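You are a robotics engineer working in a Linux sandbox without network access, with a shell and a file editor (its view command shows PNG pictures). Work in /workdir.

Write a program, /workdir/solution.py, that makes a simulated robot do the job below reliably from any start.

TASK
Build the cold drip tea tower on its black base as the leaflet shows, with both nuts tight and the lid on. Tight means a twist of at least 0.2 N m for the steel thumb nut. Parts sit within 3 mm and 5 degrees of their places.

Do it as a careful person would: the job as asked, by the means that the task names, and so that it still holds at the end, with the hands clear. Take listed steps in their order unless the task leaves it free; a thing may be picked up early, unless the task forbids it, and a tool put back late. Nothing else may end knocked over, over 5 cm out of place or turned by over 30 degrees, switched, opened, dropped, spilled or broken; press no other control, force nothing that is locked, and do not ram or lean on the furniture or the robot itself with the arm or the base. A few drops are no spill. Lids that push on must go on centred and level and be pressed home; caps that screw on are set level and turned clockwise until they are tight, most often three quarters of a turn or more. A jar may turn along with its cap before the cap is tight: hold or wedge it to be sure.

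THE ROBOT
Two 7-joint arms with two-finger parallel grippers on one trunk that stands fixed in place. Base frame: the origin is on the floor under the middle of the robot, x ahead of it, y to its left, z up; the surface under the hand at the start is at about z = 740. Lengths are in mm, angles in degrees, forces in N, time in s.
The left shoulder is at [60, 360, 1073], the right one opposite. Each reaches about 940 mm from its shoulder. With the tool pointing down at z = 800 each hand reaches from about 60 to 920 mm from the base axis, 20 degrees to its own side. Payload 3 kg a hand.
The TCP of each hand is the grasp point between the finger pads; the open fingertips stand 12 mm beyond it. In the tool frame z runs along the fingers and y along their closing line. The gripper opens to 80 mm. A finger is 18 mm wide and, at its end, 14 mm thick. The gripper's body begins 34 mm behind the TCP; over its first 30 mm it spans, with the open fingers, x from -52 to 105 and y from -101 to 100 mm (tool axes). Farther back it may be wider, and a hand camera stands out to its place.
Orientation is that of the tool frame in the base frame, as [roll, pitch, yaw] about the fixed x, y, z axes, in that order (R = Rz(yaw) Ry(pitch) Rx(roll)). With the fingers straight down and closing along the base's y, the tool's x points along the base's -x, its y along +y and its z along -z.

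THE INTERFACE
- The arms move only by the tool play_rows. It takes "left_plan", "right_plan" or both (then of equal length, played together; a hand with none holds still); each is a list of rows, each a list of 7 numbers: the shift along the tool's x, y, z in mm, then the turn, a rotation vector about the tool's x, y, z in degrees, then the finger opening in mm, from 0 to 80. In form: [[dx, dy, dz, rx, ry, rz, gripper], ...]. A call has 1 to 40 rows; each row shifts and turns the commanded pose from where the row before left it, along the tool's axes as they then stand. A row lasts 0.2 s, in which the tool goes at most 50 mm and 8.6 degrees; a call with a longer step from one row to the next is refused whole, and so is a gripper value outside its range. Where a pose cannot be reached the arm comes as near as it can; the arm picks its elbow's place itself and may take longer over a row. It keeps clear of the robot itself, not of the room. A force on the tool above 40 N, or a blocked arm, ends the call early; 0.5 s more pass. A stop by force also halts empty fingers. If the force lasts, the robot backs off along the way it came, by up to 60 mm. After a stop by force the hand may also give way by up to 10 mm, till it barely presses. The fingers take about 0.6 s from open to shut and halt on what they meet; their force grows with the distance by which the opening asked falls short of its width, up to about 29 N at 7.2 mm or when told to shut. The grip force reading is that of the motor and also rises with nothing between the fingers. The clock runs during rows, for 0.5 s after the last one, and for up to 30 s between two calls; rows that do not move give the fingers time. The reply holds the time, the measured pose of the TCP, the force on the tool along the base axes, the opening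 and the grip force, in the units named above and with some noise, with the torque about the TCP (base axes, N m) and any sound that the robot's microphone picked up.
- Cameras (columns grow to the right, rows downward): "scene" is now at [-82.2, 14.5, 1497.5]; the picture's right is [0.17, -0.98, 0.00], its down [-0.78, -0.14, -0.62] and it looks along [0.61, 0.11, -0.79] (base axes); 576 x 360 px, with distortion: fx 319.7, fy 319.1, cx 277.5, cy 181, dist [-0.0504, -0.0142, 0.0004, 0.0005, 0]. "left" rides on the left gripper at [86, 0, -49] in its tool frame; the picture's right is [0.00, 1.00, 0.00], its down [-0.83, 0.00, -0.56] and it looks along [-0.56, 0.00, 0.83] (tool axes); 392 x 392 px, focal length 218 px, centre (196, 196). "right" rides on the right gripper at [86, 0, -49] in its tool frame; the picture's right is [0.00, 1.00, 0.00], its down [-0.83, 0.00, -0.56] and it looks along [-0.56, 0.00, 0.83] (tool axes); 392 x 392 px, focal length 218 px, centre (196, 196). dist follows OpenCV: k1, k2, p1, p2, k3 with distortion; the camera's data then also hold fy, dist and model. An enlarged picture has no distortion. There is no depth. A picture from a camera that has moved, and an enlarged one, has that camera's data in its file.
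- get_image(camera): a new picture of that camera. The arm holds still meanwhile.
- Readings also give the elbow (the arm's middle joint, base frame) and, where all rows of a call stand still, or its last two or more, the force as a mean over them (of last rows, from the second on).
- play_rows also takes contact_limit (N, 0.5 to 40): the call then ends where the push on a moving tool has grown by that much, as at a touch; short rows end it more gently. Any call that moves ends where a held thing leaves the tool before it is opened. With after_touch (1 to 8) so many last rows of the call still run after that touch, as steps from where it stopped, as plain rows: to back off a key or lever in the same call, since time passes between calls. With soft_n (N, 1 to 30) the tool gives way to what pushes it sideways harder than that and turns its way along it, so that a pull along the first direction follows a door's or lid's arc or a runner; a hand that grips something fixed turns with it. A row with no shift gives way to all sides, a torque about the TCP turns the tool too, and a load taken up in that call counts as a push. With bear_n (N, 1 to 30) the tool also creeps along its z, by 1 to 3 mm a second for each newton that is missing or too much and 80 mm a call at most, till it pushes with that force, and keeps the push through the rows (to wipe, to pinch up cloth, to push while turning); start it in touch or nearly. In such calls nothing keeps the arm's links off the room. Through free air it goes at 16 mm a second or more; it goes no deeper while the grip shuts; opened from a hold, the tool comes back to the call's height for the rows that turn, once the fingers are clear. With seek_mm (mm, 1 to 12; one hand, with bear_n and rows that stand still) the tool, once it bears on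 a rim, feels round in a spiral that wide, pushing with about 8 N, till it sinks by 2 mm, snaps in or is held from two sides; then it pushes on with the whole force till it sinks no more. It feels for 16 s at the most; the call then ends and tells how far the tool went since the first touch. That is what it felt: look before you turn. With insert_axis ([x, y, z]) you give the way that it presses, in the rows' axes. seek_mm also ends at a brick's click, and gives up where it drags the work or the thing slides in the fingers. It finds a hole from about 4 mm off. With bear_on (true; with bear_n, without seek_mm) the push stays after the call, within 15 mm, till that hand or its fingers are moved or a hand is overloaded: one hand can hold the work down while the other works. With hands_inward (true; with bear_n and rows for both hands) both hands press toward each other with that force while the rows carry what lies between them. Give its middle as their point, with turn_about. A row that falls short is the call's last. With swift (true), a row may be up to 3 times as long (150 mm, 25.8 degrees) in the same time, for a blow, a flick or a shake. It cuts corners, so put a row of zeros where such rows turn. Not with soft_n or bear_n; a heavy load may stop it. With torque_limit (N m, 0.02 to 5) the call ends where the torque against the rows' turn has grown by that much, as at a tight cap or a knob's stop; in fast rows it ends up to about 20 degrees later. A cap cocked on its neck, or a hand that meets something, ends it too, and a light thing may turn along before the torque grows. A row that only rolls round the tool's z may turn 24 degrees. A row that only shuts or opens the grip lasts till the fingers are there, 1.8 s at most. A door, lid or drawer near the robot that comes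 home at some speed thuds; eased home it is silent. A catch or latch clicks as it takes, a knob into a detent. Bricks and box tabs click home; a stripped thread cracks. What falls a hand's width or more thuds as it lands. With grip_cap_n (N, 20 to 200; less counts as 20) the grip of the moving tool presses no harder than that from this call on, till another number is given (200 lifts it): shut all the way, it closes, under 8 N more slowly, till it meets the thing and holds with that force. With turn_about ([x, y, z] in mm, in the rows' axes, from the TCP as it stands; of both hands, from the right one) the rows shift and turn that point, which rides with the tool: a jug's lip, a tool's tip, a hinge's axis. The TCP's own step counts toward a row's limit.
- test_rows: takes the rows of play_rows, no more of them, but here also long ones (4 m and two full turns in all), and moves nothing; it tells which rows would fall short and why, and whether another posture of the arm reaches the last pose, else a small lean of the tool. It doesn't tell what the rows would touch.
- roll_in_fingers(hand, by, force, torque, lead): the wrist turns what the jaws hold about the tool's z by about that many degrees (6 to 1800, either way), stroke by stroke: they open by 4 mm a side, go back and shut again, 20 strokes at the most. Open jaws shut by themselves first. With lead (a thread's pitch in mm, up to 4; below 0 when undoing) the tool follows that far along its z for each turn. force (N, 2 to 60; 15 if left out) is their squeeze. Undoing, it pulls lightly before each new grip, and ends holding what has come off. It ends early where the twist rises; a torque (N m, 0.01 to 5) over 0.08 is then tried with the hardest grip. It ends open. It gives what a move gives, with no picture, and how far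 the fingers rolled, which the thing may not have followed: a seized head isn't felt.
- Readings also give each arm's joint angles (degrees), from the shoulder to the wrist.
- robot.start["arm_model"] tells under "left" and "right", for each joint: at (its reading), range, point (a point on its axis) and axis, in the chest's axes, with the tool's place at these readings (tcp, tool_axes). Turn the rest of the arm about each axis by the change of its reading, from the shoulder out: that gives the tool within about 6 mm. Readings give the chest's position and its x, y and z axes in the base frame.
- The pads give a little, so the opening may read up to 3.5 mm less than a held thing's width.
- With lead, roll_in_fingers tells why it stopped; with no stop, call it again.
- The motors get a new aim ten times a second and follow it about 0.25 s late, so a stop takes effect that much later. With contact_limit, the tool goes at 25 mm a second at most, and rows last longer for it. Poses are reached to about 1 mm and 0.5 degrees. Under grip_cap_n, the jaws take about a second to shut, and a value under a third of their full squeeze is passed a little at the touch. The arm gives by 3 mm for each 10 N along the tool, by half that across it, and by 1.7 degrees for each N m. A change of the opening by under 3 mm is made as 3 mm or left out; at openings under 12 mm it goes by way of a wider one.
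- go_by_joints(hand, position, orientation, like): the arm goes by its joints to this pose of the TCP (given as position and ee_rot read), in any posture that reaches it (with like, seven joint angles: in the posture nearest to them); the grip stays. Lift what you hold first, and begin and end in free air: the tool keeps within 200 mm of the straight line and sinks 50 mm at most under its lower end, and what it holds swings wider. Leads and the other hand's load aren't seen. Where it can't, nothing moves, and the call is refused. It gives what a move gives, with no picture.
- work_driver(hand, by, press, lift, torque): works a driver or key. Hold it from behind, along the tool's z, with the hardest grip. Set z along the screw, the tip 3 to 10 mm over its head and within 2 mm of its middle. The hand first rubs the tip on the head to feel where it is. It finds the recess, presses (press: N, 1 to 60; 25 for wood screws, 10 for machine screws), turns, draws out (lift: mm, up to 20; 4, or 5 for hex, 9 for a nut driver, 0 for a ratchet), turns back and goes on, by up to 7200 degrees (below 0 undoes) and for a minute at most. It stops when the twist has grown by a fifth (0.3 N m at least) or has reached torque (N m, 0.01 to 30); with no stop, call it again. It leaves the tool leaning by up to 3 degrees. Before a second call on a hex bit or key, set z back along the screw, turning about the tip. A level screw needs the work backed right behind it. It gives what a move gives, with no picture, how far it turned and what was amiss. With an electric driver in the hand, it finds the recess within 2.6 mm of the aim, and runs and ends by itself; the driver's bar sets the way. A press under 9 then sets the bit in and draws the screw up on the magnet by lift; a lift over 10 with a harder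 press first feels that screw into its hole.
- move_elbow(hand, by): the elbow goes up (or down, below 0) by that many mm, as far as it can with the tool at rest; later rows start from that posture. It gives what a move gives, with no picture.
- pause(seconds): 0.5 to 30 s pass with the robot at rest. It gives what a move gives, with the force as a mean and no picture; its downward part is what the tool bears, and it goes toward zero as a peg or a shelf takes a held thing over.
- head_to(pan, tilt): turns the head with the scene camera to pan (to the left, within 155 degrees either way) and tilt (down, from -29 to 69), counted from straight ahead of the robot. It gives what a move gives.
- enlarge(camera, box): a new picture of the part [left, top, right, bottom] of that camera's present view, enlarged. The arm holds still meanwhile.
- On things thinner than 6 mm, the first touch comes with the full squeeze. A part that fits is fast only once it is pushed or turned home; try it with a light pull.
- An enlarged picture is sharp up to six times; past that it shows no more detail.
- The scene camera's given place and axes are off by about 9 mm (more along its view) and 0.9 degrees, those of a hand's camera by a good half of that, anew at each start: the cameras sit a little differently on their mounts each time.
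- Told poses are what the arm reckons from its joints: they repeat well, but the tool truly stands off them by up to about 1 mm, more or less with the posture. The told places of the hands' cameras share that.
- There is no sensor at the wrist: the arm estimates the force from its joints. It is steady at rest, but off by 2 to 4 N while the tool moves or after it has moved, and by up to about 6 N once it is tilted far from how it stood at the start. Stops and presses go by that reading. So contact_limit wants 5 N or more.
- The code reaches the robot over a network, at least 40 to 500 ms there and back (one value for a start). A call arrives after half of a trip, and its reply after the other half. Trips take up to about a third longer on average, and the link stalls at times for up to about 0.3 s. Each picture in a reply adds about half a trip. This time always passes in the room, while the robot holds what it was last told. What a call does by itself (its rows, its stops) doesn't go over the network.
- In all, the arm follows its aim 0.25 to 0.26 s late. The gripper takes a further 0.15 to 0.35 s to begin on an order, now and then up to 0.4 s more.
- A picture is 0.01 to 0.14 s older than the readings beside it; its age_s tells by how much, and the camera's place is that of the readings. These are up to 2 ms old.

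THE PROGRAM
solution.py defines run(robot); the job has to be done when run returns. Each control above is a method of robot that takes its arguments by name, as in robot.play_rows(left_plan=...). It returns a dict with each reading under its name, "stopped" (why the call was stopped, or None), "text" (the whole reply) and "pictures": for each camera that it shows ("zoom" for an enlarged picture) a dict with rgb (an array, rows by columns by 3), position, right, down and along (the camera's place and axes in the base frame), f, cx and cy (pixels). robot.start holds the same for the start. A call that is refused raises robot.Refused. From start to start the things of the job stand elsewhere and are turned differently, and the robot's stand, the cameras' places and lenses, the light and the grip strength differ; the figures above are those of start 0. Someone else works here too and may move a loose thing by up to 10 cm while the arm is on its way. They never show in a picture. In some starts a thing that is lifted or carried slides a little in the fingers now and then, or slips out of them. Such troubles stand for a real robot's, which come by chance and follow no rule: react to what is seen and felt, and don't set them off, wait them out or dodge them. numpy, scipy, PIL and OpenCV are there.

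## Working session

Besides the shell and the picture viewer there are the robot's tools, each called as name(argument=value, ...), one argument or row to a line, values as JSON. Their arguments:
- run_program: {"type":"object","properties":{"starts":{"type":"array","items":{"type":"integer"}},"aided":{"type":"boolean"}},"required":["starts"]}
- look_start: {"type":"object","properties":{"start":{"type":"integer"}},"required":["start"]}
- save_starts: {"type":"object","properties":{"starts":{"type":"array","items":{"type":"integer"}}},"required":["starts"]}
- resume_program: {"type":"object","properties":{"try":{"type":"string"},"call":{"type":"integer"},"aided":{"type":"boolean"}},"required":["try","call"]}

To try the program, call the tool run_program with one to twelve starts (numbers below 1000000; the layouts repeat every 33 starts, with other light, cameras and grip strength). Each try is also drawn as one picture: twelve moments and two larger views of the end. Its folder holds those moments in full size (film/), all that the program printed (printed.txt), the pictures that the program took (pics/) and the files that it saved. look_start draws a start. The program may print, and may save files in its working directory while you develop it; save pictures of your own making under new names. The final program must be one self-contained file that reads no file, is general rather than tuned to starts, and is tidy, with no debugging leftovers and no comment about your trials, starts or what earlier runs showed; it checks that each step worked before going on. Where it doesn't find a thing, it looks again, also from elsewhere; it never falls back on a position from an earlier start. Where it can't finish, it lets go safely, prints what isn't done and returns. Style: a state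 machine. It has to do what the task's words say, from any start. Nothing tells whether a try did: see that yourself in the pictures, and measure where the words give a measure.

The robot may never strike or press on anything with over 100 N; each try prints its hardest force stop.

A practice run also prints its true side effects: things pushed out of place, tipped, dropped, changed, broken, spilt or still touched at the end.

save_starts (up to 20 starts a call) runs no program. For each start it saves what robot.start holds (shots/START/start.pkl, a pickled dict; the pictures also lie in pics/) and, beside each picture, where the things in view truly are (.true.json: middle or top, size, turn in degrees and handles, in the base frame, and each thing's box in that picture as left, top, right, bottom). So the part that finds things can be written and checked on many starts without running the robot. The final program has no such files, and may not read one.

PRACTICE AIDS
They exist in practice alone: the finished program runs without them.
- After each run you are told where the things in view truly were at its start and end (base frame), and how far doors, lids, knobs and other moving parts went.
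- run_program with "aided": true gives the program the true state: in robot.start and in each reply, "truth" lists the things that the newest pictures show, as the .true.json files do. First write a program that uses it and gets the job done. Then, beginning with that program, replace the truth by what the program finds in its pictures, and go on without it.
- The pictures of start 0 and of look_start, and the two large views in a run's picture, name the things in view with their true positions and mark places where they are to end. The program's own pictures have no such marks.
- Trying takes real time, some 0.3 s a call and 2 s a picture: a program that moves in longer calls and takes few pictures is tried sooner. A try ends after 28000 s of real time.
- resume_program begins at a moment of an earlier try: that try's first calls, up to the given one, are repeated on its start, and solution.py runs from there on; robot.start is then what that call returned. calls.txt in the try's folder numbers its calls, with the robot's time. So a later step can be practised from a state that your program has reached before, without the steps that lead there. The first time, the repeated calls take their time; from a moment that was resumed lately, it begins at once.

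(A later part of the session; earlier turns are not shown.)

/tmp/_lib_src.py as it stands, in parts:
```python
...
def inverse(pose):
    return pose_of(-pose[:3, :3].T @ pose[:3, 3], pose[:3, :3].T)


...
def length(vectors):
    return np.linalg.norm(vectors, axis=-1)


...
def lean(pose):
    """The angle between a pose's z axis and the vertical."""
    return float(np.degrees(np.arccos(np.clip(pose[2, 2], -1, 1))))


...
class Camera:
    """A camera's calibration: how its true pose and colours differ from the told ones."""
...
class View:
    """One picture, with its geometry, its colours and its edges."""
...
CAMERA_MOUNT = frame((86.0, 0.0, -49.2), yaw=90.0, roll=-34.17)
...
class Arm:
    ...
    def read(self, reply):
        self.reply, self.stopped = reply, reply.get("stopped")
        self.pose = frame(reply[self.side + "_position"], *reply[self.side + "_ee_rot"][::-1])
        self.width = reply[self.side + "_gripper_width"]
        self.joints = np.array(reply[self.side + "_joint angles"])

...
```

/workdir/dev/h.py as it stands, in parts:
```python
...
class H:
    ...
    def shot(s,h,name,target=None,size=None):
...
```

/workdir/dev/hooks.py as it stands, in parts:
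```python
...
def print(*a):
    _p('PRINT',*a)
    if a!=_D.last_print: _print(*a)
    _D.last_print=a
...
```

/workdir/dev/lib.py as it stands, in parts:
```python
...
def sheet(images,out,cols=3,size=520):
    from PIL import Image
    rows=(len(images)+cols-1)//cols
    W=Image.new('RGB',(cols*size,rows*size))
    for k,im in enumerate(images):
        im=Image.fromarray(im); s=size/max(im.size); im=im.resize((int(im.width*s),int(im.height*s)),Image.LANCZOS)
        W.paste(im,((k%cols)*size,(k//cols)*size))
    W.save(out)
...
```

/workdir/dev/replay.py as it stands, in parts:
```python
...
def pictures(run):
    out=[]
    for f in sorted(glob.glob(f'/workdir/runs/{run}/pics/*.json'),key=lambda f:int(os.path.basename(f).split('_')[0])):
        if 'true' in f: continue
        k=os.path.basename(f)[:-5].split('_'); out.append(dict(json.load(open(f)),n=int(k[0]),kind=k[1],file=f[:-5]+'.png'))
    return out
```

run_program(
  starts=[188,189,190,191,192,193,194,195,196,197,198,199],
  aided=false,
)

```text
start 188: the program ran to its end; ended at 1000 s after 418 calls; force stops 0; side effects: none; picture: runs/053_start188/film.png
truly, at the start (base frame, mm): tea tower base middle [492.0, 44.0, 852.0], turned 21.0 degrees; amber tea flask middle [752.0, 118.0, 773.0], turned 148.0 degrees; green leaf glass middle [876.0, 50.0, 778.0], turned -13.0 degrees; blue water glass middle [323.0, 175.0, 786.0], turned -51.0 degrees; dark lower shelf middle [656.0, 75.0, 747.0], turned 85.0 degrees; pale upper shelf middle [742.0, -126.0, 747.0], turned -167.0 degrees; leaf sieve middle [539.0, -147.0, 769.0], turned -115.0 degrees; wooden tower lid middle [444.0, -159.0, 756.0], turned -90.0 degrees; steel thumb nut middle [425.0, 181.0, 748.0],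 turned 46.0 degrees; steel thumb nut middle [261.0, 39.0, 748.0], turned -54.0 degrees; tea tower leaflet middle [599.0, 385.0, 873.0], turned 9.0 degrees
truly, at the end (base frame, mm): tea tower base middle [491.0, 44.0, 852.0], turned 22.0 degrees; amber tea flask middle [492.0, 44.0, 797.0], turned -22.0 degrees; green leaf glass middle [491.0, 44.0, 874.0], turned -87.0 degrees; blue water glass middle [491.0, 43.0, 974.0], turned -29.0 degrees; dark lower shelf middle [492.0, 44.0, 851.0], turned -158.0 degrees; pale upper shelf middle [491.0, 44.0, 943.0], turned -158.0 degrees; leaf sieve middle [492.0, 45.0, 892.0], turned 45.0 degrees; wooden tower lid middle [491.0, 44.0, 1028.0], turned 28.0 degrees; steel thumb nut middle [551.0, 68.0, 958.0], turned 48.0 degrees; steel thumb nut middle [432.0, 20.0, 958.0], turned 86.0 degrees
The tower is built.

start 189: the program ran to its end; ended at 1008 s after 427 calls; force stops 0; side effects: none; picture: runs/053_start189/film.png
truly, at the start (base frame, mm): tea tower base middle [548.0, -133.0, 852.0], turned 15.0 degrees; amber tea flask middle [651.0, 13.0, 773.0], turned 34.0 degrees; green leaf glass middle [789.0, -153.0, 778.0], turned 104.0 degrees; blue water glass middle [275.0, -63.0, 786.0], turned -110.0 degrees; dark lower shelf middle [837.0, -61.0, 747.0], turned 2.0 degrees; pale upper shelf middle [642.0, -304.0, 747.0], turned 11.0 degrees; leaf sieve middle [401.0, 54.0, 769.0], turned -140.0 degrees; wooden tower lid middle [291.0, -264.0, 756.0], turned 65.0 degrees; steel thumb nut middle [311.0, -171.0, 748.0], turned -49.0 degrees; steel thumb nut middle [391.0, -95.0, 748.0], turned 109.0 degrees; tea tower leaflet middle [689.0, 188.0, 873.0], turned 3.0 degrees
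truly, at the end (base frame, mm): tea tower base middle [548.0, -133.0, 852.0], turned 15.0 degrees; amber tea flask middle [548.0, -133.0, 797.0], turned 133.0 degrees; green leaf glass middle [548.0, -133.0, 874.0], turned -109.0 degrees; blue water glass middle [549.0, -133.0, 974.0], turned 6.0 degrees; dark lower shelf middle [548.0, -133.0, 851.0], turned 14.0 degrees; pale upper shelf middle [548.0, -132.0, 943.0], turned -165.0 degrees; wooden tower lid middle [548.0, -133.0, 1028.0], turned -69.0 degrees; steel thumb nut middle [486.0, -149.0, 958.0], turned 171.0 degrees; steel thumb nut middle [610.0, -117.0, 958.0], turned 131.0 degrees
The tower is built.

start 190: the program ran to its end; ended at 1123 s after 476 calls; force stops 0; side effects: none; picture: runs/053_start190/film.png
truly, at the start (base frame, mm): tea tower base middle [612.0, 127.0, 852.0], turned 4.0 degrees; amber tea flask middle [772.0, 167.0, 773.0], turned 37.0 degrees; green leaf glass middle [898.0, 244.0, 778.0], turned 0.0 degrees; blue water glass middle [401.0, 218.0, 786.0], turned -64.0 degrees; dark lower shelf middle [527.0, -87.0, 747.0], turned 6.0 degrees; pale upper shelf middle [857.0, -18.0, 747.0], turned 97.0 degrees; leaf sieve middle [367.0, 20.0, 769.0], turned 175.0 degrees; wooden tower lid middle [739.0, -35.0, 756.0], turned 157.0 degrees; steel thumb nut middle [593.0, 265.0, 748.0], turned 40.0 degrees; steel thumb nut middle [512.0, 239.0, 748.0], turned 146.0 degrees; tea tower leaflet middle [744.0, 444.0, 873.0], turned -8.0 degrees
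truly, at the end (base frame, mm): tea tower base middle [612.0, 127.0, 852.0], turned 4.0 degrees; amber tea flask middle [612.0, 127.0, 797.0], turned 120.0 degrees; green leaf glass middle [612.0, 127.0, 874.0], turned -147.0 degrees; blue water glass middle [612.0, 125.0, 974.0], turned -96.0 degrees; dark lower shelf middle [612.0, 126.0, 851.0], turned 4.0 degrees; pale upper shelf middle [612.0, 126.0, 943.0], turned -176.0 degrees; wooden tower lid middle [612.0, 125.0, 1028.0], turned 23.0 degrees; steel thumb nut middle [676.0, 132.0, 958.0], turned -47.0 degrees; steel thumb nut middle [548.0, 122.0, 958.0], turned 158.0 degrees
The tower is built.

start 191: the program ran to its end; ended at 1868 s after 850 calls; force stops 0; side effects: none; picture: runs/053_start191/film.png
truly, at the start (base frame, mm): tea tower base middle [462.0, 85.0, 852.0], turned 0.0 degrees; amber tea flask middle [845.0, 8.0, 773.0], turned 58.0 degrees; green leaf glass middle [856.0, 183.0, 778.0], turned -140.0 degrees; blue water glass middle [432.0, 283.0, 786.0], turned -54.0 degrees; dark lower shelf middle [645.0, -121.0, 747.0], turned 83.0 degrees; pale upper shelf middle [690.0, 128.0, 747.0], turned 59.0 degrees; leaf sieve middle [522.0, -58.0, 769.0], turned -97.0 degrees; wooden tower lid middle [348.0, -138.0, 756.0], turned 138.0 degrees; steel thumb nut middle [462.0, -111.0, 748.0], turned -14.0 degrees; steel thumb nut middle [522.0, 195.0, 748.0], turned 110.0 degrees; tea tower leaflet middle [758.0, 353.0, 873.0], turned -5.0 degrees
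truly, at the end (base frame, mm): tea tower base middle [462.0, 85.0, 852.0], turned 0.0 degrees; green leaf glass middle [463.0, 85.0, 874.0], turned -37.0 degrees; blue water glass middle [462.0, 85.0, 974.0], turned -54.0 degrees; dark lower shelf middle [462.0, 85.0, 851.0], turned -180.0 degrees; pale upper shelf middle [461.0, 85.0, 943.0], turned 0.0 degrees; wooden tower lid middle [462.0, 85.0, 1028.0], turned -12.0 degrees; steel thumb nut middle [398.0, 84.0, 958.0], turned 132.0 degrees; steel thumb nut middle [526.0, 85.0, 958.0], turned -91.0 degrees
lift, flask: the part has left the fingers
carry, sieve: the part has left the fingers
lift, sieve: the part has left the fingers
lift, second nut: the part has left the fingers
lift, second nut: the part has left the fingers
The tower is built.

start 192: the program ran to its end; ended at 1213 s after 462 calls; force stops 0; side effects: none; picture: runs/053_start192/film.png
truly, at the start (base frame, mm): tea tower base middle [525.0, 63.0, 852.0], turned -8.0 degrees; amber tea flask middle [831.0, -116.0, 773.0], turned -82.0 degrees; green leaf glass middle [678.0, -227.0, 778.0], turned 115.0 degrees; blue water glass middle [342.0, 68.0, 786.0], turned -90.0 degrees; dark lower shelf middle [696.0, 84.0, 747.0], turned 75.0 degrees; pale upper shelf middle [837.0, 54.0, 747.0], turned -54.0 degrees; leaf sieve middle [473.0, -199.0, 769.0], turned -6.0 degrees; wooden tower lid middle [476.0, -80.0, 756.0], turned -21.0 degrees; steel thumb nut middle [633.0, -154.0, 748.0], turned -20.0 degrees; steel thumb nut middle [551.0, -138.0, 748.0], turned 64.0 degrees; tea tower leaflet middle [644.0, 330.0, 873.0], turned 0.0 degrees
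truly, at the end (base frame, mm): tea tower base middle [524.0, 64.0, 852.0], turned -8.0 degrees; amber tea flask middle [524.0, 64.0, 797.0], turned -66.0 degrees; green leaf glass middle [524.0, 64.0, 874.0], turned 150.0 degrees; blue water glass middle [524.0, 64.0, 974.0], turned 100.0 degrees; dark lower shelf middle [525.0, 64.0, 851.0], turned 173.0 degrees; pale upper shelf middle [523.0, 64.0, 943.0], turned 172.0 degrees; wooden tower lid middle [524.0, 64.0, 1028.0], turned 13.0 degrees; steel thumb nut middle [461.0, 73.0, 958.0], turned -11.0 degrees; steel thumb nut middle [587.0, 56.0, 958.0], turned -160.0 degrees
The tower is built.

start 193: the program ran to its end; ended at 1507 s after 546 calls; force stops 0; side effects: none; picture: runs/053_start193/film.png
truly, at the start (base frame, mm): tea tower base middle [470.0, 125.0, 852.0], turned 97.0 degrees; amber tea flask middle [830.0, -125.0, 773.0], turned -127.0 degrees; green leaf glass middle [852.0, 96.0, 778.0], turned 10.0 degrees; blue water glass middle [301.0, 139.0, 786.0], turned 78.0 degrees; dark lower shelf middle [662.0, 36.0, 747.0], turned 49.0 degrees; pale upper shelf middle [783.0, 215.0, 747.0], turned -177.0 degrees; leaf sieve middle [278.0, -32.0, 769.0], turned -120.0 degrees; wooden tower lid middle [352.0, 297.0, 756.0], turned 174.0 degrees; steel thumb nut middle [504.0, -155.0, 748.0], turned -44.0 degrees; steel thumb nut middle [596.0, 173.0, 748.0], turned 79.0 degrees; tea tower leaflet middle [641.0, 382.0, 873.0], turned 6.0 degrees
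truly, at the end (base frame, mm): tea tower base middle [470.0, 125.0, 852.0], turned 97.0 degrees; amber tea flask middle [470.0, 125.0, 797.0], turned 168.0 degrees; green leaf glass middle [470.0, 125.0, 874.0], turned 84.0 degrees; blue water glass middle [471.0, 125.0, 974.0], turned 175.0 degrees; dark lower shelf middle [470.0, 124.0, 851.0], turned 98.0 degrees; pale upper shelf middle [470.0, 125.0, 943.0], turned -83.0 degrees; wooden tower lid middle [471.0, 124.0, 1028.0], turned -22.0 degrees; steel thumb nut middle [462.0, 188.0, 958.0], turned -139.0 degrees; steel thumb nut middle [478.0, 61.0, 958.0], turned 5.0 degrees
grasp, lid: the hand met something on its way to the part
The tower is built.

start 194: the program ran to its end; ended at 1329 s after 575 calls; force stops 0; side effects: none; picture: runs/053_start194/film.png
truly, at the start (base frame, mm): tea tower base middle [526.0, 63.0, 852.0], turned -93.0 degrees; amber tea flask middle [837.0, -159.0, 773.0], turned -23.0 degrees; green leaf glass middle [911.0, 223.0, 778.0], turned -101.0 degrees; blue water glass middle [317.0, 255.0, 786.0], turned -176.0 degrees; dark lower shelf middle [649.0, -60.0, 747.0], turned -94.0 degrees; pale upper shelf middle [797.0, 28.0, 747.0], turned 13.0 degrees; leaf sieve middle [464.0, -180.0, 769.0], turned -160.0 degrees; wooden tower lid middle [330.0, -41.0, 756.0], turned 116.0 degrees; steel thumb nut middle [379.0, 68.0, 748.0], turned -111.0 degrees; steel thumb nut middle [311.0, 61.0, 748.0], turned -175.0 degrees; tea tower leaflet middle [613.0, 283.0, 873.0], turned 0.0 degrees
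truly, at the end (base frame, mm): tea tower base middle [526.0, 63.0, 852.0], turned -93.0 degrees; amber tea flask middle [526.0, 63.0, 797.0], turned 86.0 degrees; green leaf glass middle [525.0, 64.0, 874.0], turned 16.0 degrees; blue water glass middle [526.0, 64.0, 974.0], turned -114.0 degrees; dark lower shelf middle [526.0, 63.0, 851.0], turned -93.0 degrees; pale upper shelf middle [526.0, 63.0, 943.0], turned -93.0 degrees; wooden tower lid middle [526.0, 64.0, 1028.0], turned -61.0 degrees; steel thumb nut middle [530.0, 127.0, 958.0], turned -53.0 degrees; steel thumb nut middle [523.0, -1.0, 958.0], turned -115.0 degrees
lift, pale shelf: the part has left the fingers
lift, second nut: the part has left the fingers
The tower is built.

start 195: the program ran to its end; ended at 1051 s after 427 calls; force stops 0; side effects: none; picture: runs/053_start195/film.png
truly, at the start (base frame, mm): tea tower base middle [534.0, 4.0, 852.0], turned -4.0 degrees; amber tea flask middle [595.0, -242.0, 773.0], turned 98.0 degrees; green leaf glass middle [882.0, -5.0, 778.0], turned -131.0 degrees; blue water glass middle [424.0, -264.0, 786.0], turned 80.0 degrees; dark lower shelf middle [487.0, -126.0, 747.0], turned 2.0 degrees; pale upper shelf middle [763.0, -101.0, 747.0], turned 120.0 degrees; leaf sieve middle [337.0, 125.0, 769.0], turned 138.0 degrees; wooden tower lid middle [315.0, -98.0, 756.0], turned -147.0 degrees; steel thumb nut middle [481.0, 113.0, 748.0], turned -86.0 degrees; steel thumb nut middle [613.0, -132.0, 748.0], turned -41.0 degrees; tea tower leaflet middle [749.0, 271.0, 873.0], turned 10.0 degrees
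truly, at the end (base frame, mm): tea tower base middle [534.0, 5.0, 852.0], turned -3.0 degrees; amber tea flask middle [534.0, 5.0, 797.0], turned -158.0 degrees; green leaf glass middle [534.0, 5.0, 874.0], turned 58.0 degrees; blue water glass middle [535.0, 5.0, 974.0], turned 76.0 degrees; dark lower shelf middle [535.0, 5.0, 851.0], turned 177.0 degrees; pale upper shelf middle [535.0, 4.0, 943.0], turned 177.0 degrees; wooden tower lid middle [535.0, 5.0, 1028.0], turned 60.0 degrees; steel thumb nut middle [470.0, 8.0, 958.0], turned -151.0 degrees; steel thumb nut middle [598.0, 1.0, 958.0], turned -57.0 degrees
The tower is built.

start 196: the program ran to its end; ended at 1602 s after 635 calls; force stops 0; side effects: none; picture: runs/053_start196/film.png
truly, at the start (base frame, mm): tea tower base middle [490.0, 72.0, 852.0], turned -17.0 degrees; amber tea flask middle [662.0, 173.0, 773.0], turned -14.0 degrees; green leaf glass middle [893.0, 44.0, 778.0], turned 31.0 degrees; blue water glass middle [391.0, 233.0, 786.0], turned 142.0 degrees; dark lower shelf middle [594.0, -184.0, 747.0], turned 110.0 degrees; pale upper shelf middle [695.0, -31.0, 747.0], turned 89.0 degrees; leaf sieve middle [281.0, -51.0, 769.0], turned -111.0 degrees; wooden tower lid middle [479.0, -123.0, 756.0], turned -173.0 degrees; steel thumb nut middle [297.0, 98.0, 748.0], turned -61.0 degrees; steel thumb nut middle [631.0, 60.0, 748.0], turned 3.0 degrees; tea tower leaflet middle [704.0, 346.0, 873.0], turned 1.0 degrees
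truly, at the end (base frame, mm): tea tower base middle [490.0, 72.0, 852.0], turned -17.0 degrees; amber tea flask middle [489.0, 72.0, 797.0], turned -43.0 degrees; green leaf glass middle [490.0, 71.0, 874.0], turned 90.0 degrees; blue water glass middle [489.0, 72.0, 974.0], turned -110.0 degrees; dark lower shelf middle [490.0, 71.0, 851.0], turned 163.0 degrees; pale upper shelf middle [489.0, 72.0, 943.0], turned -18.0 degrees; wooden tower lid middle [489.0, 71.0, 1028.0], turned 23.0 degrees; steel thumb nut middle [551.0, 53.0, 958.0], turned 48.0 degrees; steel thumb nut middle [429.0, 91.0, 958.0], turned 166.0 degrees
lift, second nut: the part has left the fingers
set_down, second nut: the part has left the fingers
The tower is built.

start 197: the program ran to its end; ended at 1276 s after 478 calls; force stops 0; side effects: none; picture: runs/053_start197/film.png
truly, at the start (base frame, mm): tea tower base middle [560.0, 37.0, 852.0], turned 158.0 degrees; amber tea flask middle [719.0, 41.0, 773.0], turned -154.0 degrees; green leaf glass middle [655.0, 183.0, 778.0], turned 0.0 degrees; blue water glass middle [488.0, -114.0, 786.0], turned 53.0 degrees; dark lower shelf middle [803.0, -95.0, 747.0], turned 164.0 degrees; pale upper shelf middle [827.0, 119.0, 747.0], turned 80.0 degrees; leaf sieve middle [581.0, -112.0, 769.0], turned 129.0 degrees; wooden tower lid middle [441.0, 278.0, 756.0], turned -118.0 degrees; steel thumb nut middle [481.0, 194.0, 748.0], turned -34.0 degrees; steel thumb nut middle [382.0, 103.0, 748.0], turned -159.0 degrees; tea tower leaflet middle [731.0, 384.0, 873.0], turned 0.0 degrees
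truly, at the end (base frame, mm): tea tower base middle [560.0, 36.0, 852.0], turned 158.0 degrees; amber tea flask middle [561.0, 36.0, 797.0], turned 105.0 degrees; green leaf glass middle [561.0, 37.0, 874.0], turned 27.0 degrees; blue water glass middle [560.0, 36.0, 974.0], turned -160.0 degrees; dark lower shelf middle [561.0, 36.0, 851.0], turned 158.0 degrees; pale upper shelf middle [561.0, 36.0, 943.0], turned 158.0 degrees; leaf sieve middle [562.0, 37.0, 892.0], turned -159.0 degrees; wooden tower lid middle [561.0, 37.0, 1028.0], turned 76.0 degrees; steel thumb nut middle [620.0, 13.0, 958.0], turned -117.0 degrees; steel thumb nut middle [501.0, 60.0, 958.0], turned -162.0 degrees
The tower is built.

start 198: the program ran to its end; ended at 1160 s after 463 calls; force stops 0; side effects: none; picture: runs/053_start198/film.png
truly, at the start (base frame, mm): tea tower base middle [459.0, 181.0, 852.0], turned 8.0 degrees; amber tea flask middle [665.0, 319.0, 773.0], turned 128.0 degrees; green leaf glass middle [815.0, 232.0, 778.0], turned 8.0 degrees; blue water glass middle [275.0, 245.0, 786.0], turned -36.0 degrees; dark lower shelf middle [627.0, 156.0, 747.0], turned 96.0 degrees; pale upper shelf middle [800.0, -11.0, 747.0], turned -167.0 degrees; leaf sieve middle [295.0, 127.0, 769.0], turned -129.0 degrees; wooden tower lid middle [513.0, -10.0, 756.0], turned 109.0 degrees; steel thumb nut middle [717.0, 172.0, 748.0], turned -129.0 degrees; steel thumb nut middle [432.0, 52.0, 748.0], turned 73.0 degrees; tea tower leaflet middle [681.0, 489.0, 873.0], turned 3.0 degrees
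truly, at the end (base frame, mm): tea tower base middle [457.0, 184.0, 852.0], turned 10.0 degrees; blue water glass middle [457.0, 184.0, 974.0], turned 76.0 degrees; dark lower shelf middle [456.0, 184.0, 851.0], turned 10.0 degrees; pale upper shelf middle [457.0, 184.0, 943.0], turned -170.0 degrees; wooden tower lid middle [457.0, 184.0, 1028.0], turned -96.0 degrees; steel thumb nut middle [520.0, 195.0, 958.0], turned 12.0 degrees; steel thumb nut middle [394.0, 172.0, 958.0], turned 12.0 degrees
The tower is built.

start 199: the program ran to its end; ended at 1321 s after 535 calls; force stops 0; side effects: none; picture: runs/053_start199/film.png
truly, at the start (base frame, mm): tea tower base middle [550.0, 49.0, 852.0], turned -3.0 degrees; amber tea flask middle [794.0, 163.0, 773.0], turned -74.0 degrees; green leaf glass middle [926.0, 177.0, 778.0], turned -168.0 degrees; blue water glass middle [393.0, 46.0, 786.0], turned -19.0 degrees; dark lower shelf middle [693.0, 81.0, 747.0], turned 89.0 degrees; pale upper shelf middle [798.0, 1.0, 747.0], turned 102.0 degrees; leaf sieve middle [401.0, -183.0, 769.0], turned -70.0 degrees; wooden tower lid middle [461.0, 170.0, 756.0], turned 129.0 degrees; steel thumb nut middle [585.0, 180.0, 748.0], turned 160.0 degrees; steel thumb nut middle [721.0, -62.0, 748.0], turned -105.0 degrees; tea tower leaflet middle [756.0, 346.0, 873.0], turned 5.0 degrees
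truly, at the end (base frame, mm): tea tower base middle [550.0, 49.0, 852.0], turned -3.0 degrees; amber tea flask middle [549.0, 49.0, 797.0], turned -83.0 degrees; green leaf glass middle [549.0, 49.0, 874.0], turned 34.0 degrees; blue water glass middle [550.0, 49.0, 974.0], turned -52.0 degrees; dark lower shelf middle [550.0, 49.0, 851.0], turned -2.0 degrees; pale upper shelf middle [550.0, 49.0, 943.0], turned 177.0 degrees; leaf sieve middle [550.0, 50.0, 892.0], turned -34.0 degrees; wooden tower lid middle [550.0, 49.0, 1028.0], turned 120.0 degrees; steel thumb nut middle [486.0, 52.0, 958.0], turned 92.0 degrees; steel thumb nut middle [614.0, 46.0, 958.0], turned -66.0 degrees
The tower is built.
```

```bash
cd /workdir && export OMP_NUM_THREADS=1 && cat dev/t42.py; python3 dev/t42.py 053_start188 053_start189 053_start190 053_start191 053_start192 053_start193 && cp v/a.png v/r53a.png && python3 dev/t42.py 053_start194 053_start195 053_start196 053_start197 053_start198 053_start199 && cp v/a.png v/r53b.png
```

```text
"for runs without hooks: the sieve's check picture, and the last picture of the whole tower"
exec(open('/workdir/dev/replay.py').read())
ims=[]
for r in sys.argv[1:]:
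    P=pictures(r); n=int(r.split('start')[1]); base=shot(n)[1]['base'][:3,3]; pick=None
    for a,b in zip(P,P[1:]):
        tool=View(dict(b,rgb=np.zeros((4,4,3))),Camera()).told@inverse(CAMERA_MOUNT)
        if b['n']==a['n']+1 and a['kind']==b['kind']=='zoom' and length((tool[:3,3]-base)[:2])<8 and 990<tool[2,3]<1004 and 1050<b['f']<1290: pick=b
    for d in (pick,P[-2]):
        im=np.array(Image.open(d['file']).convert('RGB')) if d else np.zeros((392,392,3),np.uint8)
        cv2.putText(im,f"{n} #{d and d['n']}",(5,24),0,.8,(255,255,0),2); ims.append(im)
sheet(ims,'/workdir/v/a.png',6,320)
```

View /workdir/v/r53a.png

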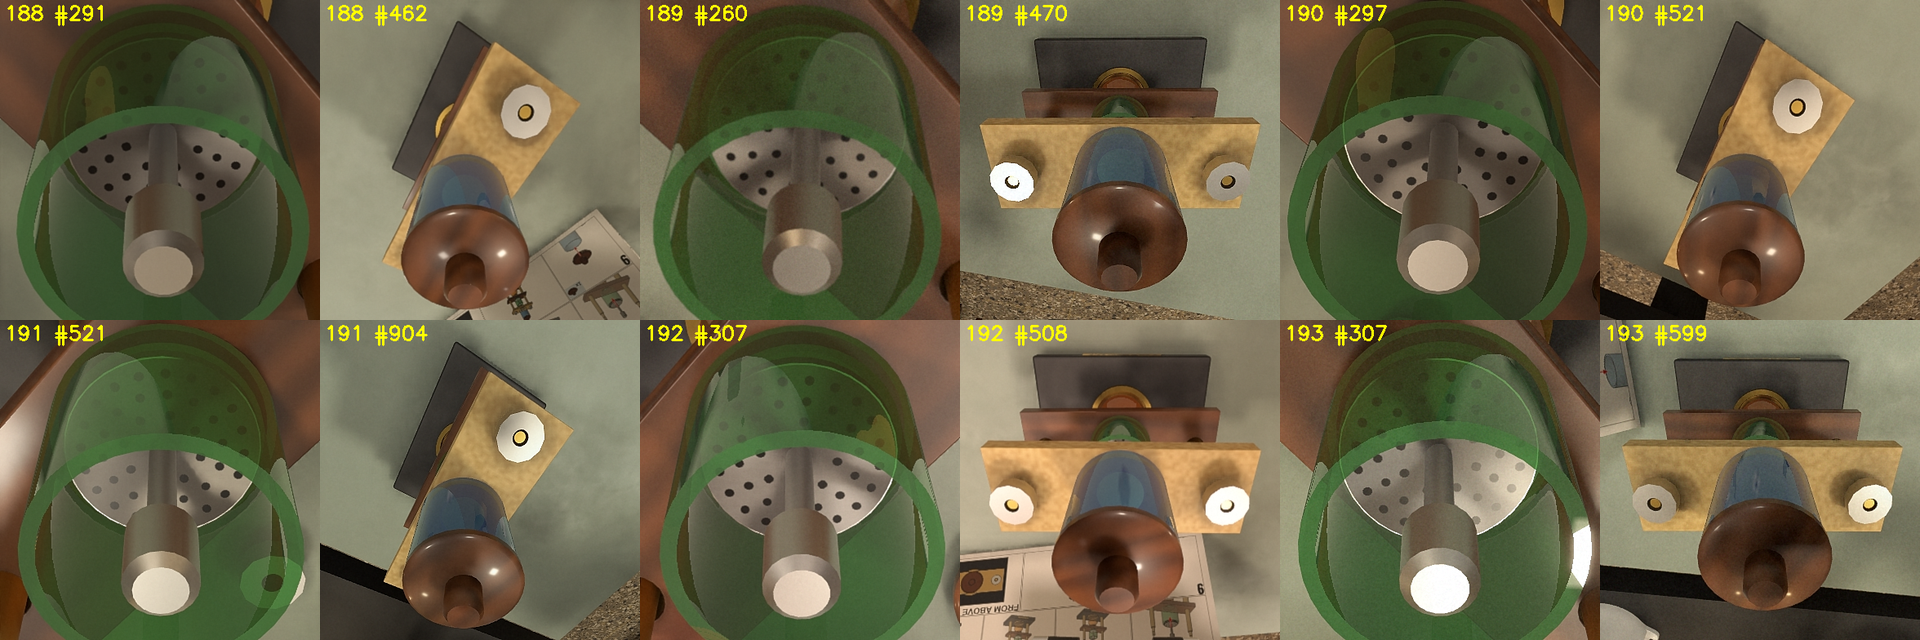

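View /workdir/v/r53b.png

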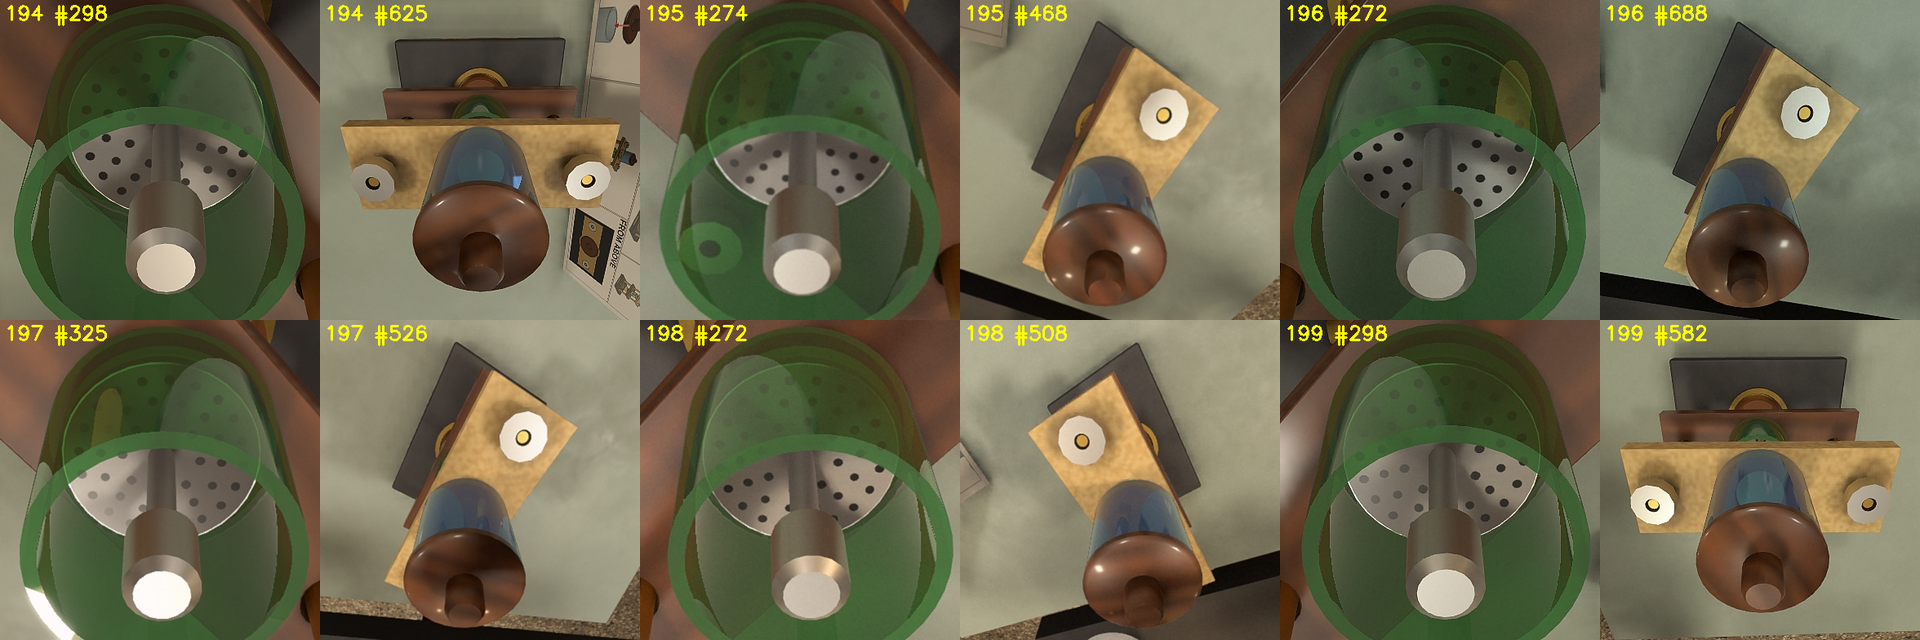

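View /workdir/runs/053_start191/film.png

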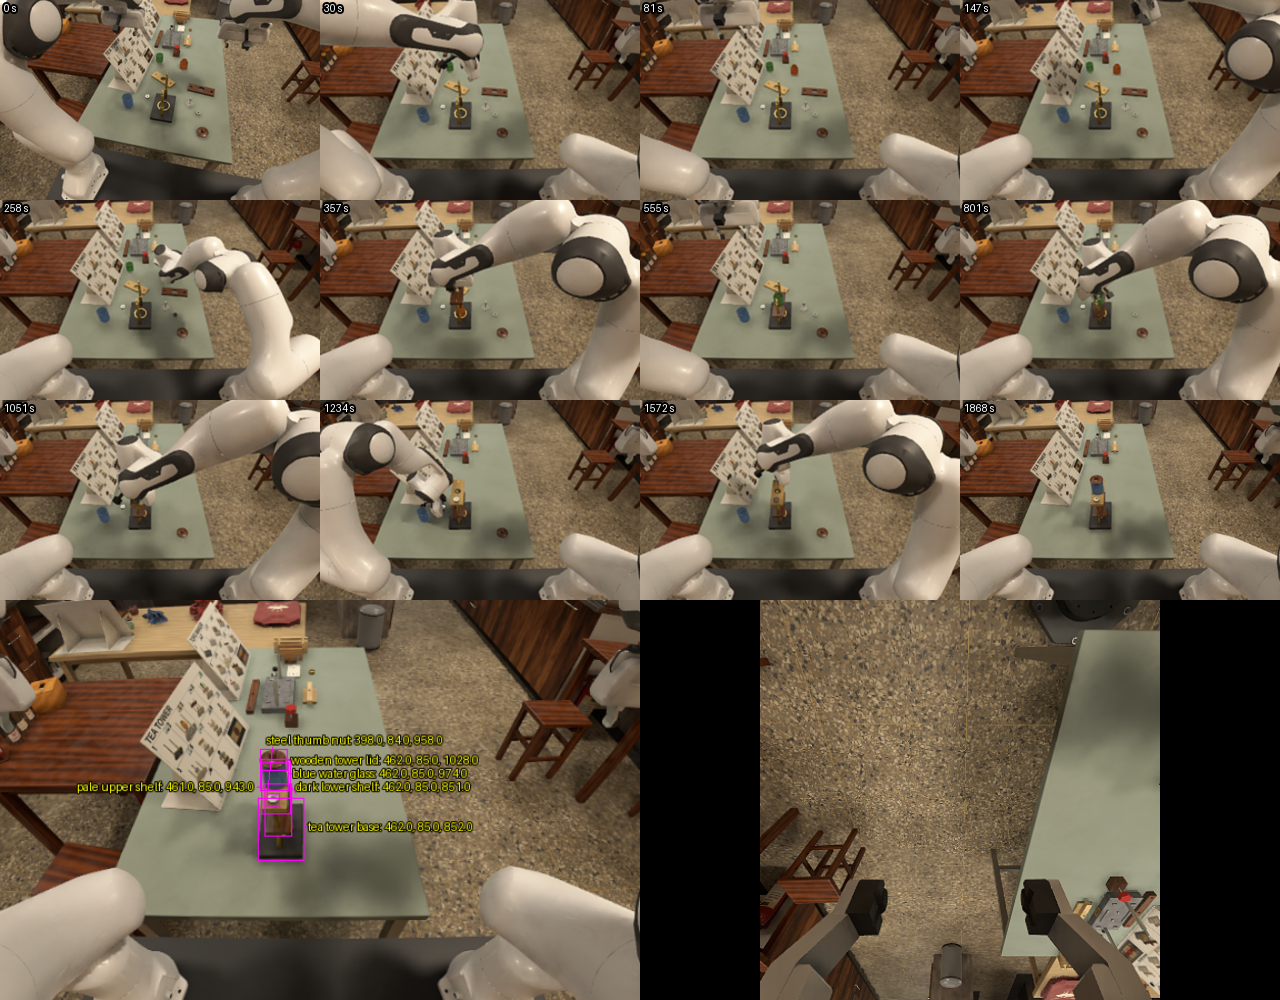

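View /workdir/runs/053_start198/film.png

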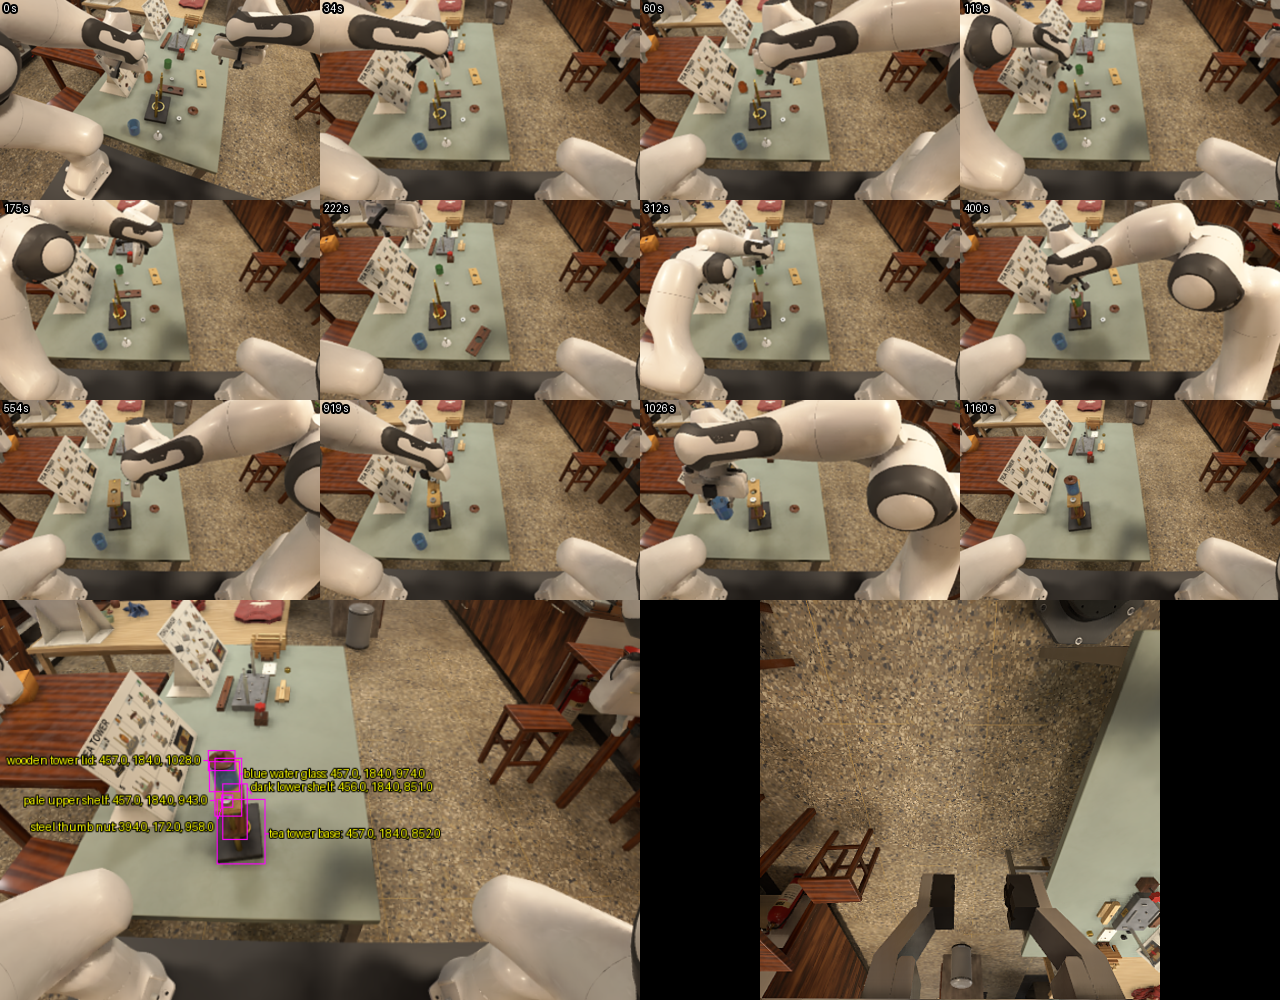

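```bash
cd /workdir && head -5 runs/053_start193/calls.txt | cut -c1-300; grep -n -i "force on the tool\|stopped\|touch" runs/053_start193/calls.txt | tail -12 | cut -c1-300; echo; for s in 188 189 190 191 192 193 194 195 196 197 198 199; do echo $s $(grep -c "roll_in" runs/053_start$s/calls.txt) $(grep -c "torque asked" runs/053_start$s/calls.txt); done; ls runs/053_start193/film; cat dev/replay.py | head -30
```

```text
1 1.8 s play_rows
2 3.4 s play_rows
3 5.1 s go_by_joints
4 7.6 s go_by_joints
5 8.8 s go_by_joints

188 6 0
189 6 0
190 6 0
191 7 0
192 6 0
193 6 0
194 6 0
195 6 0
196 6 0
197 6 0
198 6 0
199 6 0
00_0s.png
01_30s.png
02_80s.png
03_137s.png
04_193s.png
05_316s.png
06_462s.png
07_710s.png
08_856s.png
09_1073s.png
10_1330s.png
11_1507s.png
"views and camera calibration from the pics/ of a try made with the final build"
exec(open('/workdir/dev/lib.py').read())
from PIL import Image
def picture(f):
    f=f[:-5] if f.endswith('.json') else f
    d=json.load(open(f+'.json')); d['rgb']=np.array(Image.open(f+'.png').convert('RGB')); return d
def view_of(f,cam,width=80):
    v=View(picture(f),cam); v.tool=v.nominal@inverse(CAMERA_MOUNT)
    v.riders=[Body(s,inverse(CAMERA_MOUNT)) for s in (HOUSING,finger_shape(round(width)))]; return v
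def cameras(run,base):
    files=sorted(glob.glob(f'/workdir/runs/{run}/pics/*.json')); cams={}; side=None
    for f in files:
        k=os.path.basename(f)[:-5].split('_')
        if int(k[0])<3 or k[1]=='scene': continue
        if k[1] in('left','right'):
            if k[1] in cams: continue
            side=k[1]; cams[side]=Camera(); S=[]; n=0; continue
        if side and n<6:
            n+=1; v=view_of(f,cams[side]); fit,s=sight_base(v,base,25.0)
            if fit.quality>0.6: S.append(s); base,miss=calibrate(cams[side],S,base)
        elif len(cams)==2: break
    return cams,base
def pictures(run):
    out=[]
    for f in sorted(glob.glob(f'/workdir/runs/{run}/pics/*.json'),key=lambda f:int(os.path.basename(f).split('_')[0])):
        if 'true' in f: continue
        k=os.path.basename(f)[:-5].split('_'); out.append(dict(json.load(open(f)),n=int(k[0]),kind=k[1],file=f[:-5]+'.png'))
    return out
```

```bash
cd /workdir && export OMP_NUM_THREADS=1 && cat > dev/t52.py <<'EOF'
exec(open('/workdir/dev/replay.py').read())
ims=[]
def tag(d,n):
    im=np.array(Image.open(d['file']).convert('RGB')); cv2.putText(im,f"{n} #{d['n']}",(5,24),0,.8,(255,255,0),2); return im
for r in ('053_start191','053_start198'):
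    P=pictures(r); n=int(r.split('start')[1]); base=shot(n)[1]['base'][:3,3]; got=[]
    for a,b in zip(P,P[1:]):
        tool=View(dict(b,rgb=np.zeros((4,4,3))),Camera()).told@inverse(CAMERA_MOUNT)
        if b['n']==a['n']+1 and a['kind']==b['kind']=='zoom' and length((tool[:3,3]-base)[:2])<70 and tool[2,3]<1080 and a['n']>70: got.append((a,b))
    print(r,[a['n'] for a,b in got])
    for d in (got[0][0],got[0][1],got[1][0],got[2][0],got[2][1],got[5][0]): ims.append(tag(d,n))
P=pictures('053_start193'); lid=shot(193)[1]['lid'][:3,3]
near=[d for d in P if d['n']>400 and length(((View(dict(d,rgb=np.zeros((4,4,3))),Camera()).told@inverse(CAMERA_MOUNT))[:3,3]-lid)[:2])<130]
for d in near:
    t=View(dict(d,rgb=np.zeros((4,4,3))),Camera()).told@inverse(CAMERA_MOUNT); print(d['n'],d['kind'],t[:3,3],round(180-lean(t)))
ims+=[tag(d,193) for d in near[-12:]]
sheet(ims,'/workdir/v/a.png',6,320)
EOF
python3 dev/t52.py
```

```text
053_start191 [226, 259, 334, 495, 520, 556, 596, 832, 865, 904]
053_start198 [120, 192, 234, 271, 335, 371, 412, 477, 508]
491 zoom [ 351.8   296.89 1078.87] 22
492 right [ 351.78  296.8  1078.86] 22
497 zoom [349.28 296.2  805.08] 22
546 zoom [ 354.01  297.58 1079.16] 15
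547 left [ 354.01  297.58 1079.26] 15
551 zoom [353.81 298.79 806.08] 15
554 zoom [351.69 297.4  769.77] 15
559 zoom [ 352.56  297.74 1078.54] 15
```

View /workdir/v/a.png

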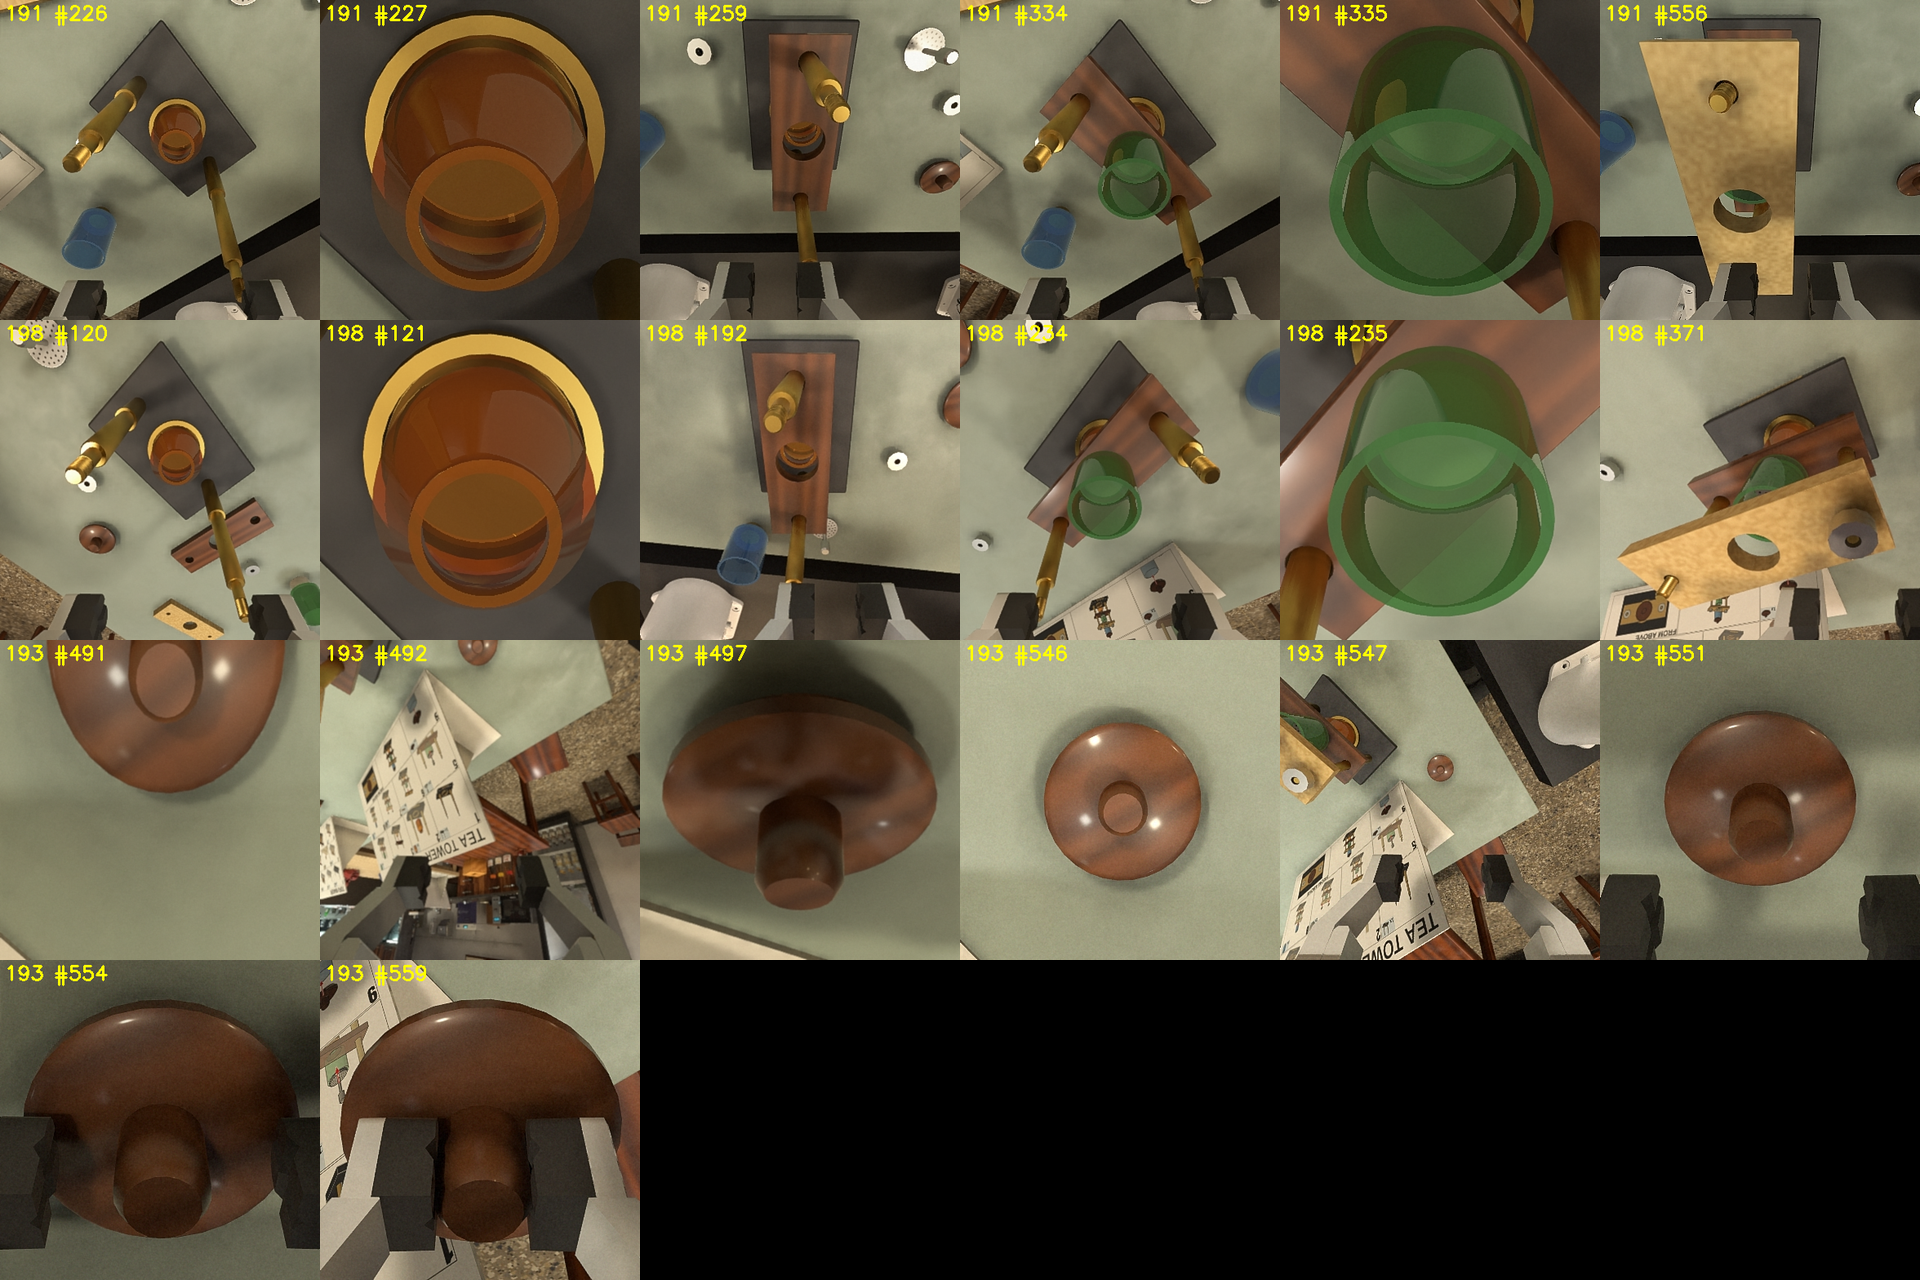

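```bash
cd /workdir && cmp solution.py finals/v7.py && echo "solution.py is the validated final build"; grep -n "^import\|^from" solution.py; grep -n -i "open(\|pickle\|truth\|debug\|trial\|todo\|sleep" solution.py; grep -n "print(" solution.py; awk 'length>110' solution.py | wc -l; python3 -m pyflakes solution.py 2>&1 | head -5
```

```text
solution.py is the validated final build
7:import enum
8:import functools
9:import itertools
10:from collections import Counter, namedtuple
12:import cv2
13:import numpy as np
14:from scipy.spatial.transform import Rotation
1991:                print(f"{state.value}, {self.step.part if self.steps else 'at the end'}: {trouble}")
1994:        print(f"Not done; these are not in the tower: {left}." if left else "The tower is built.")
0
python3.13: No module named pyflakes
```

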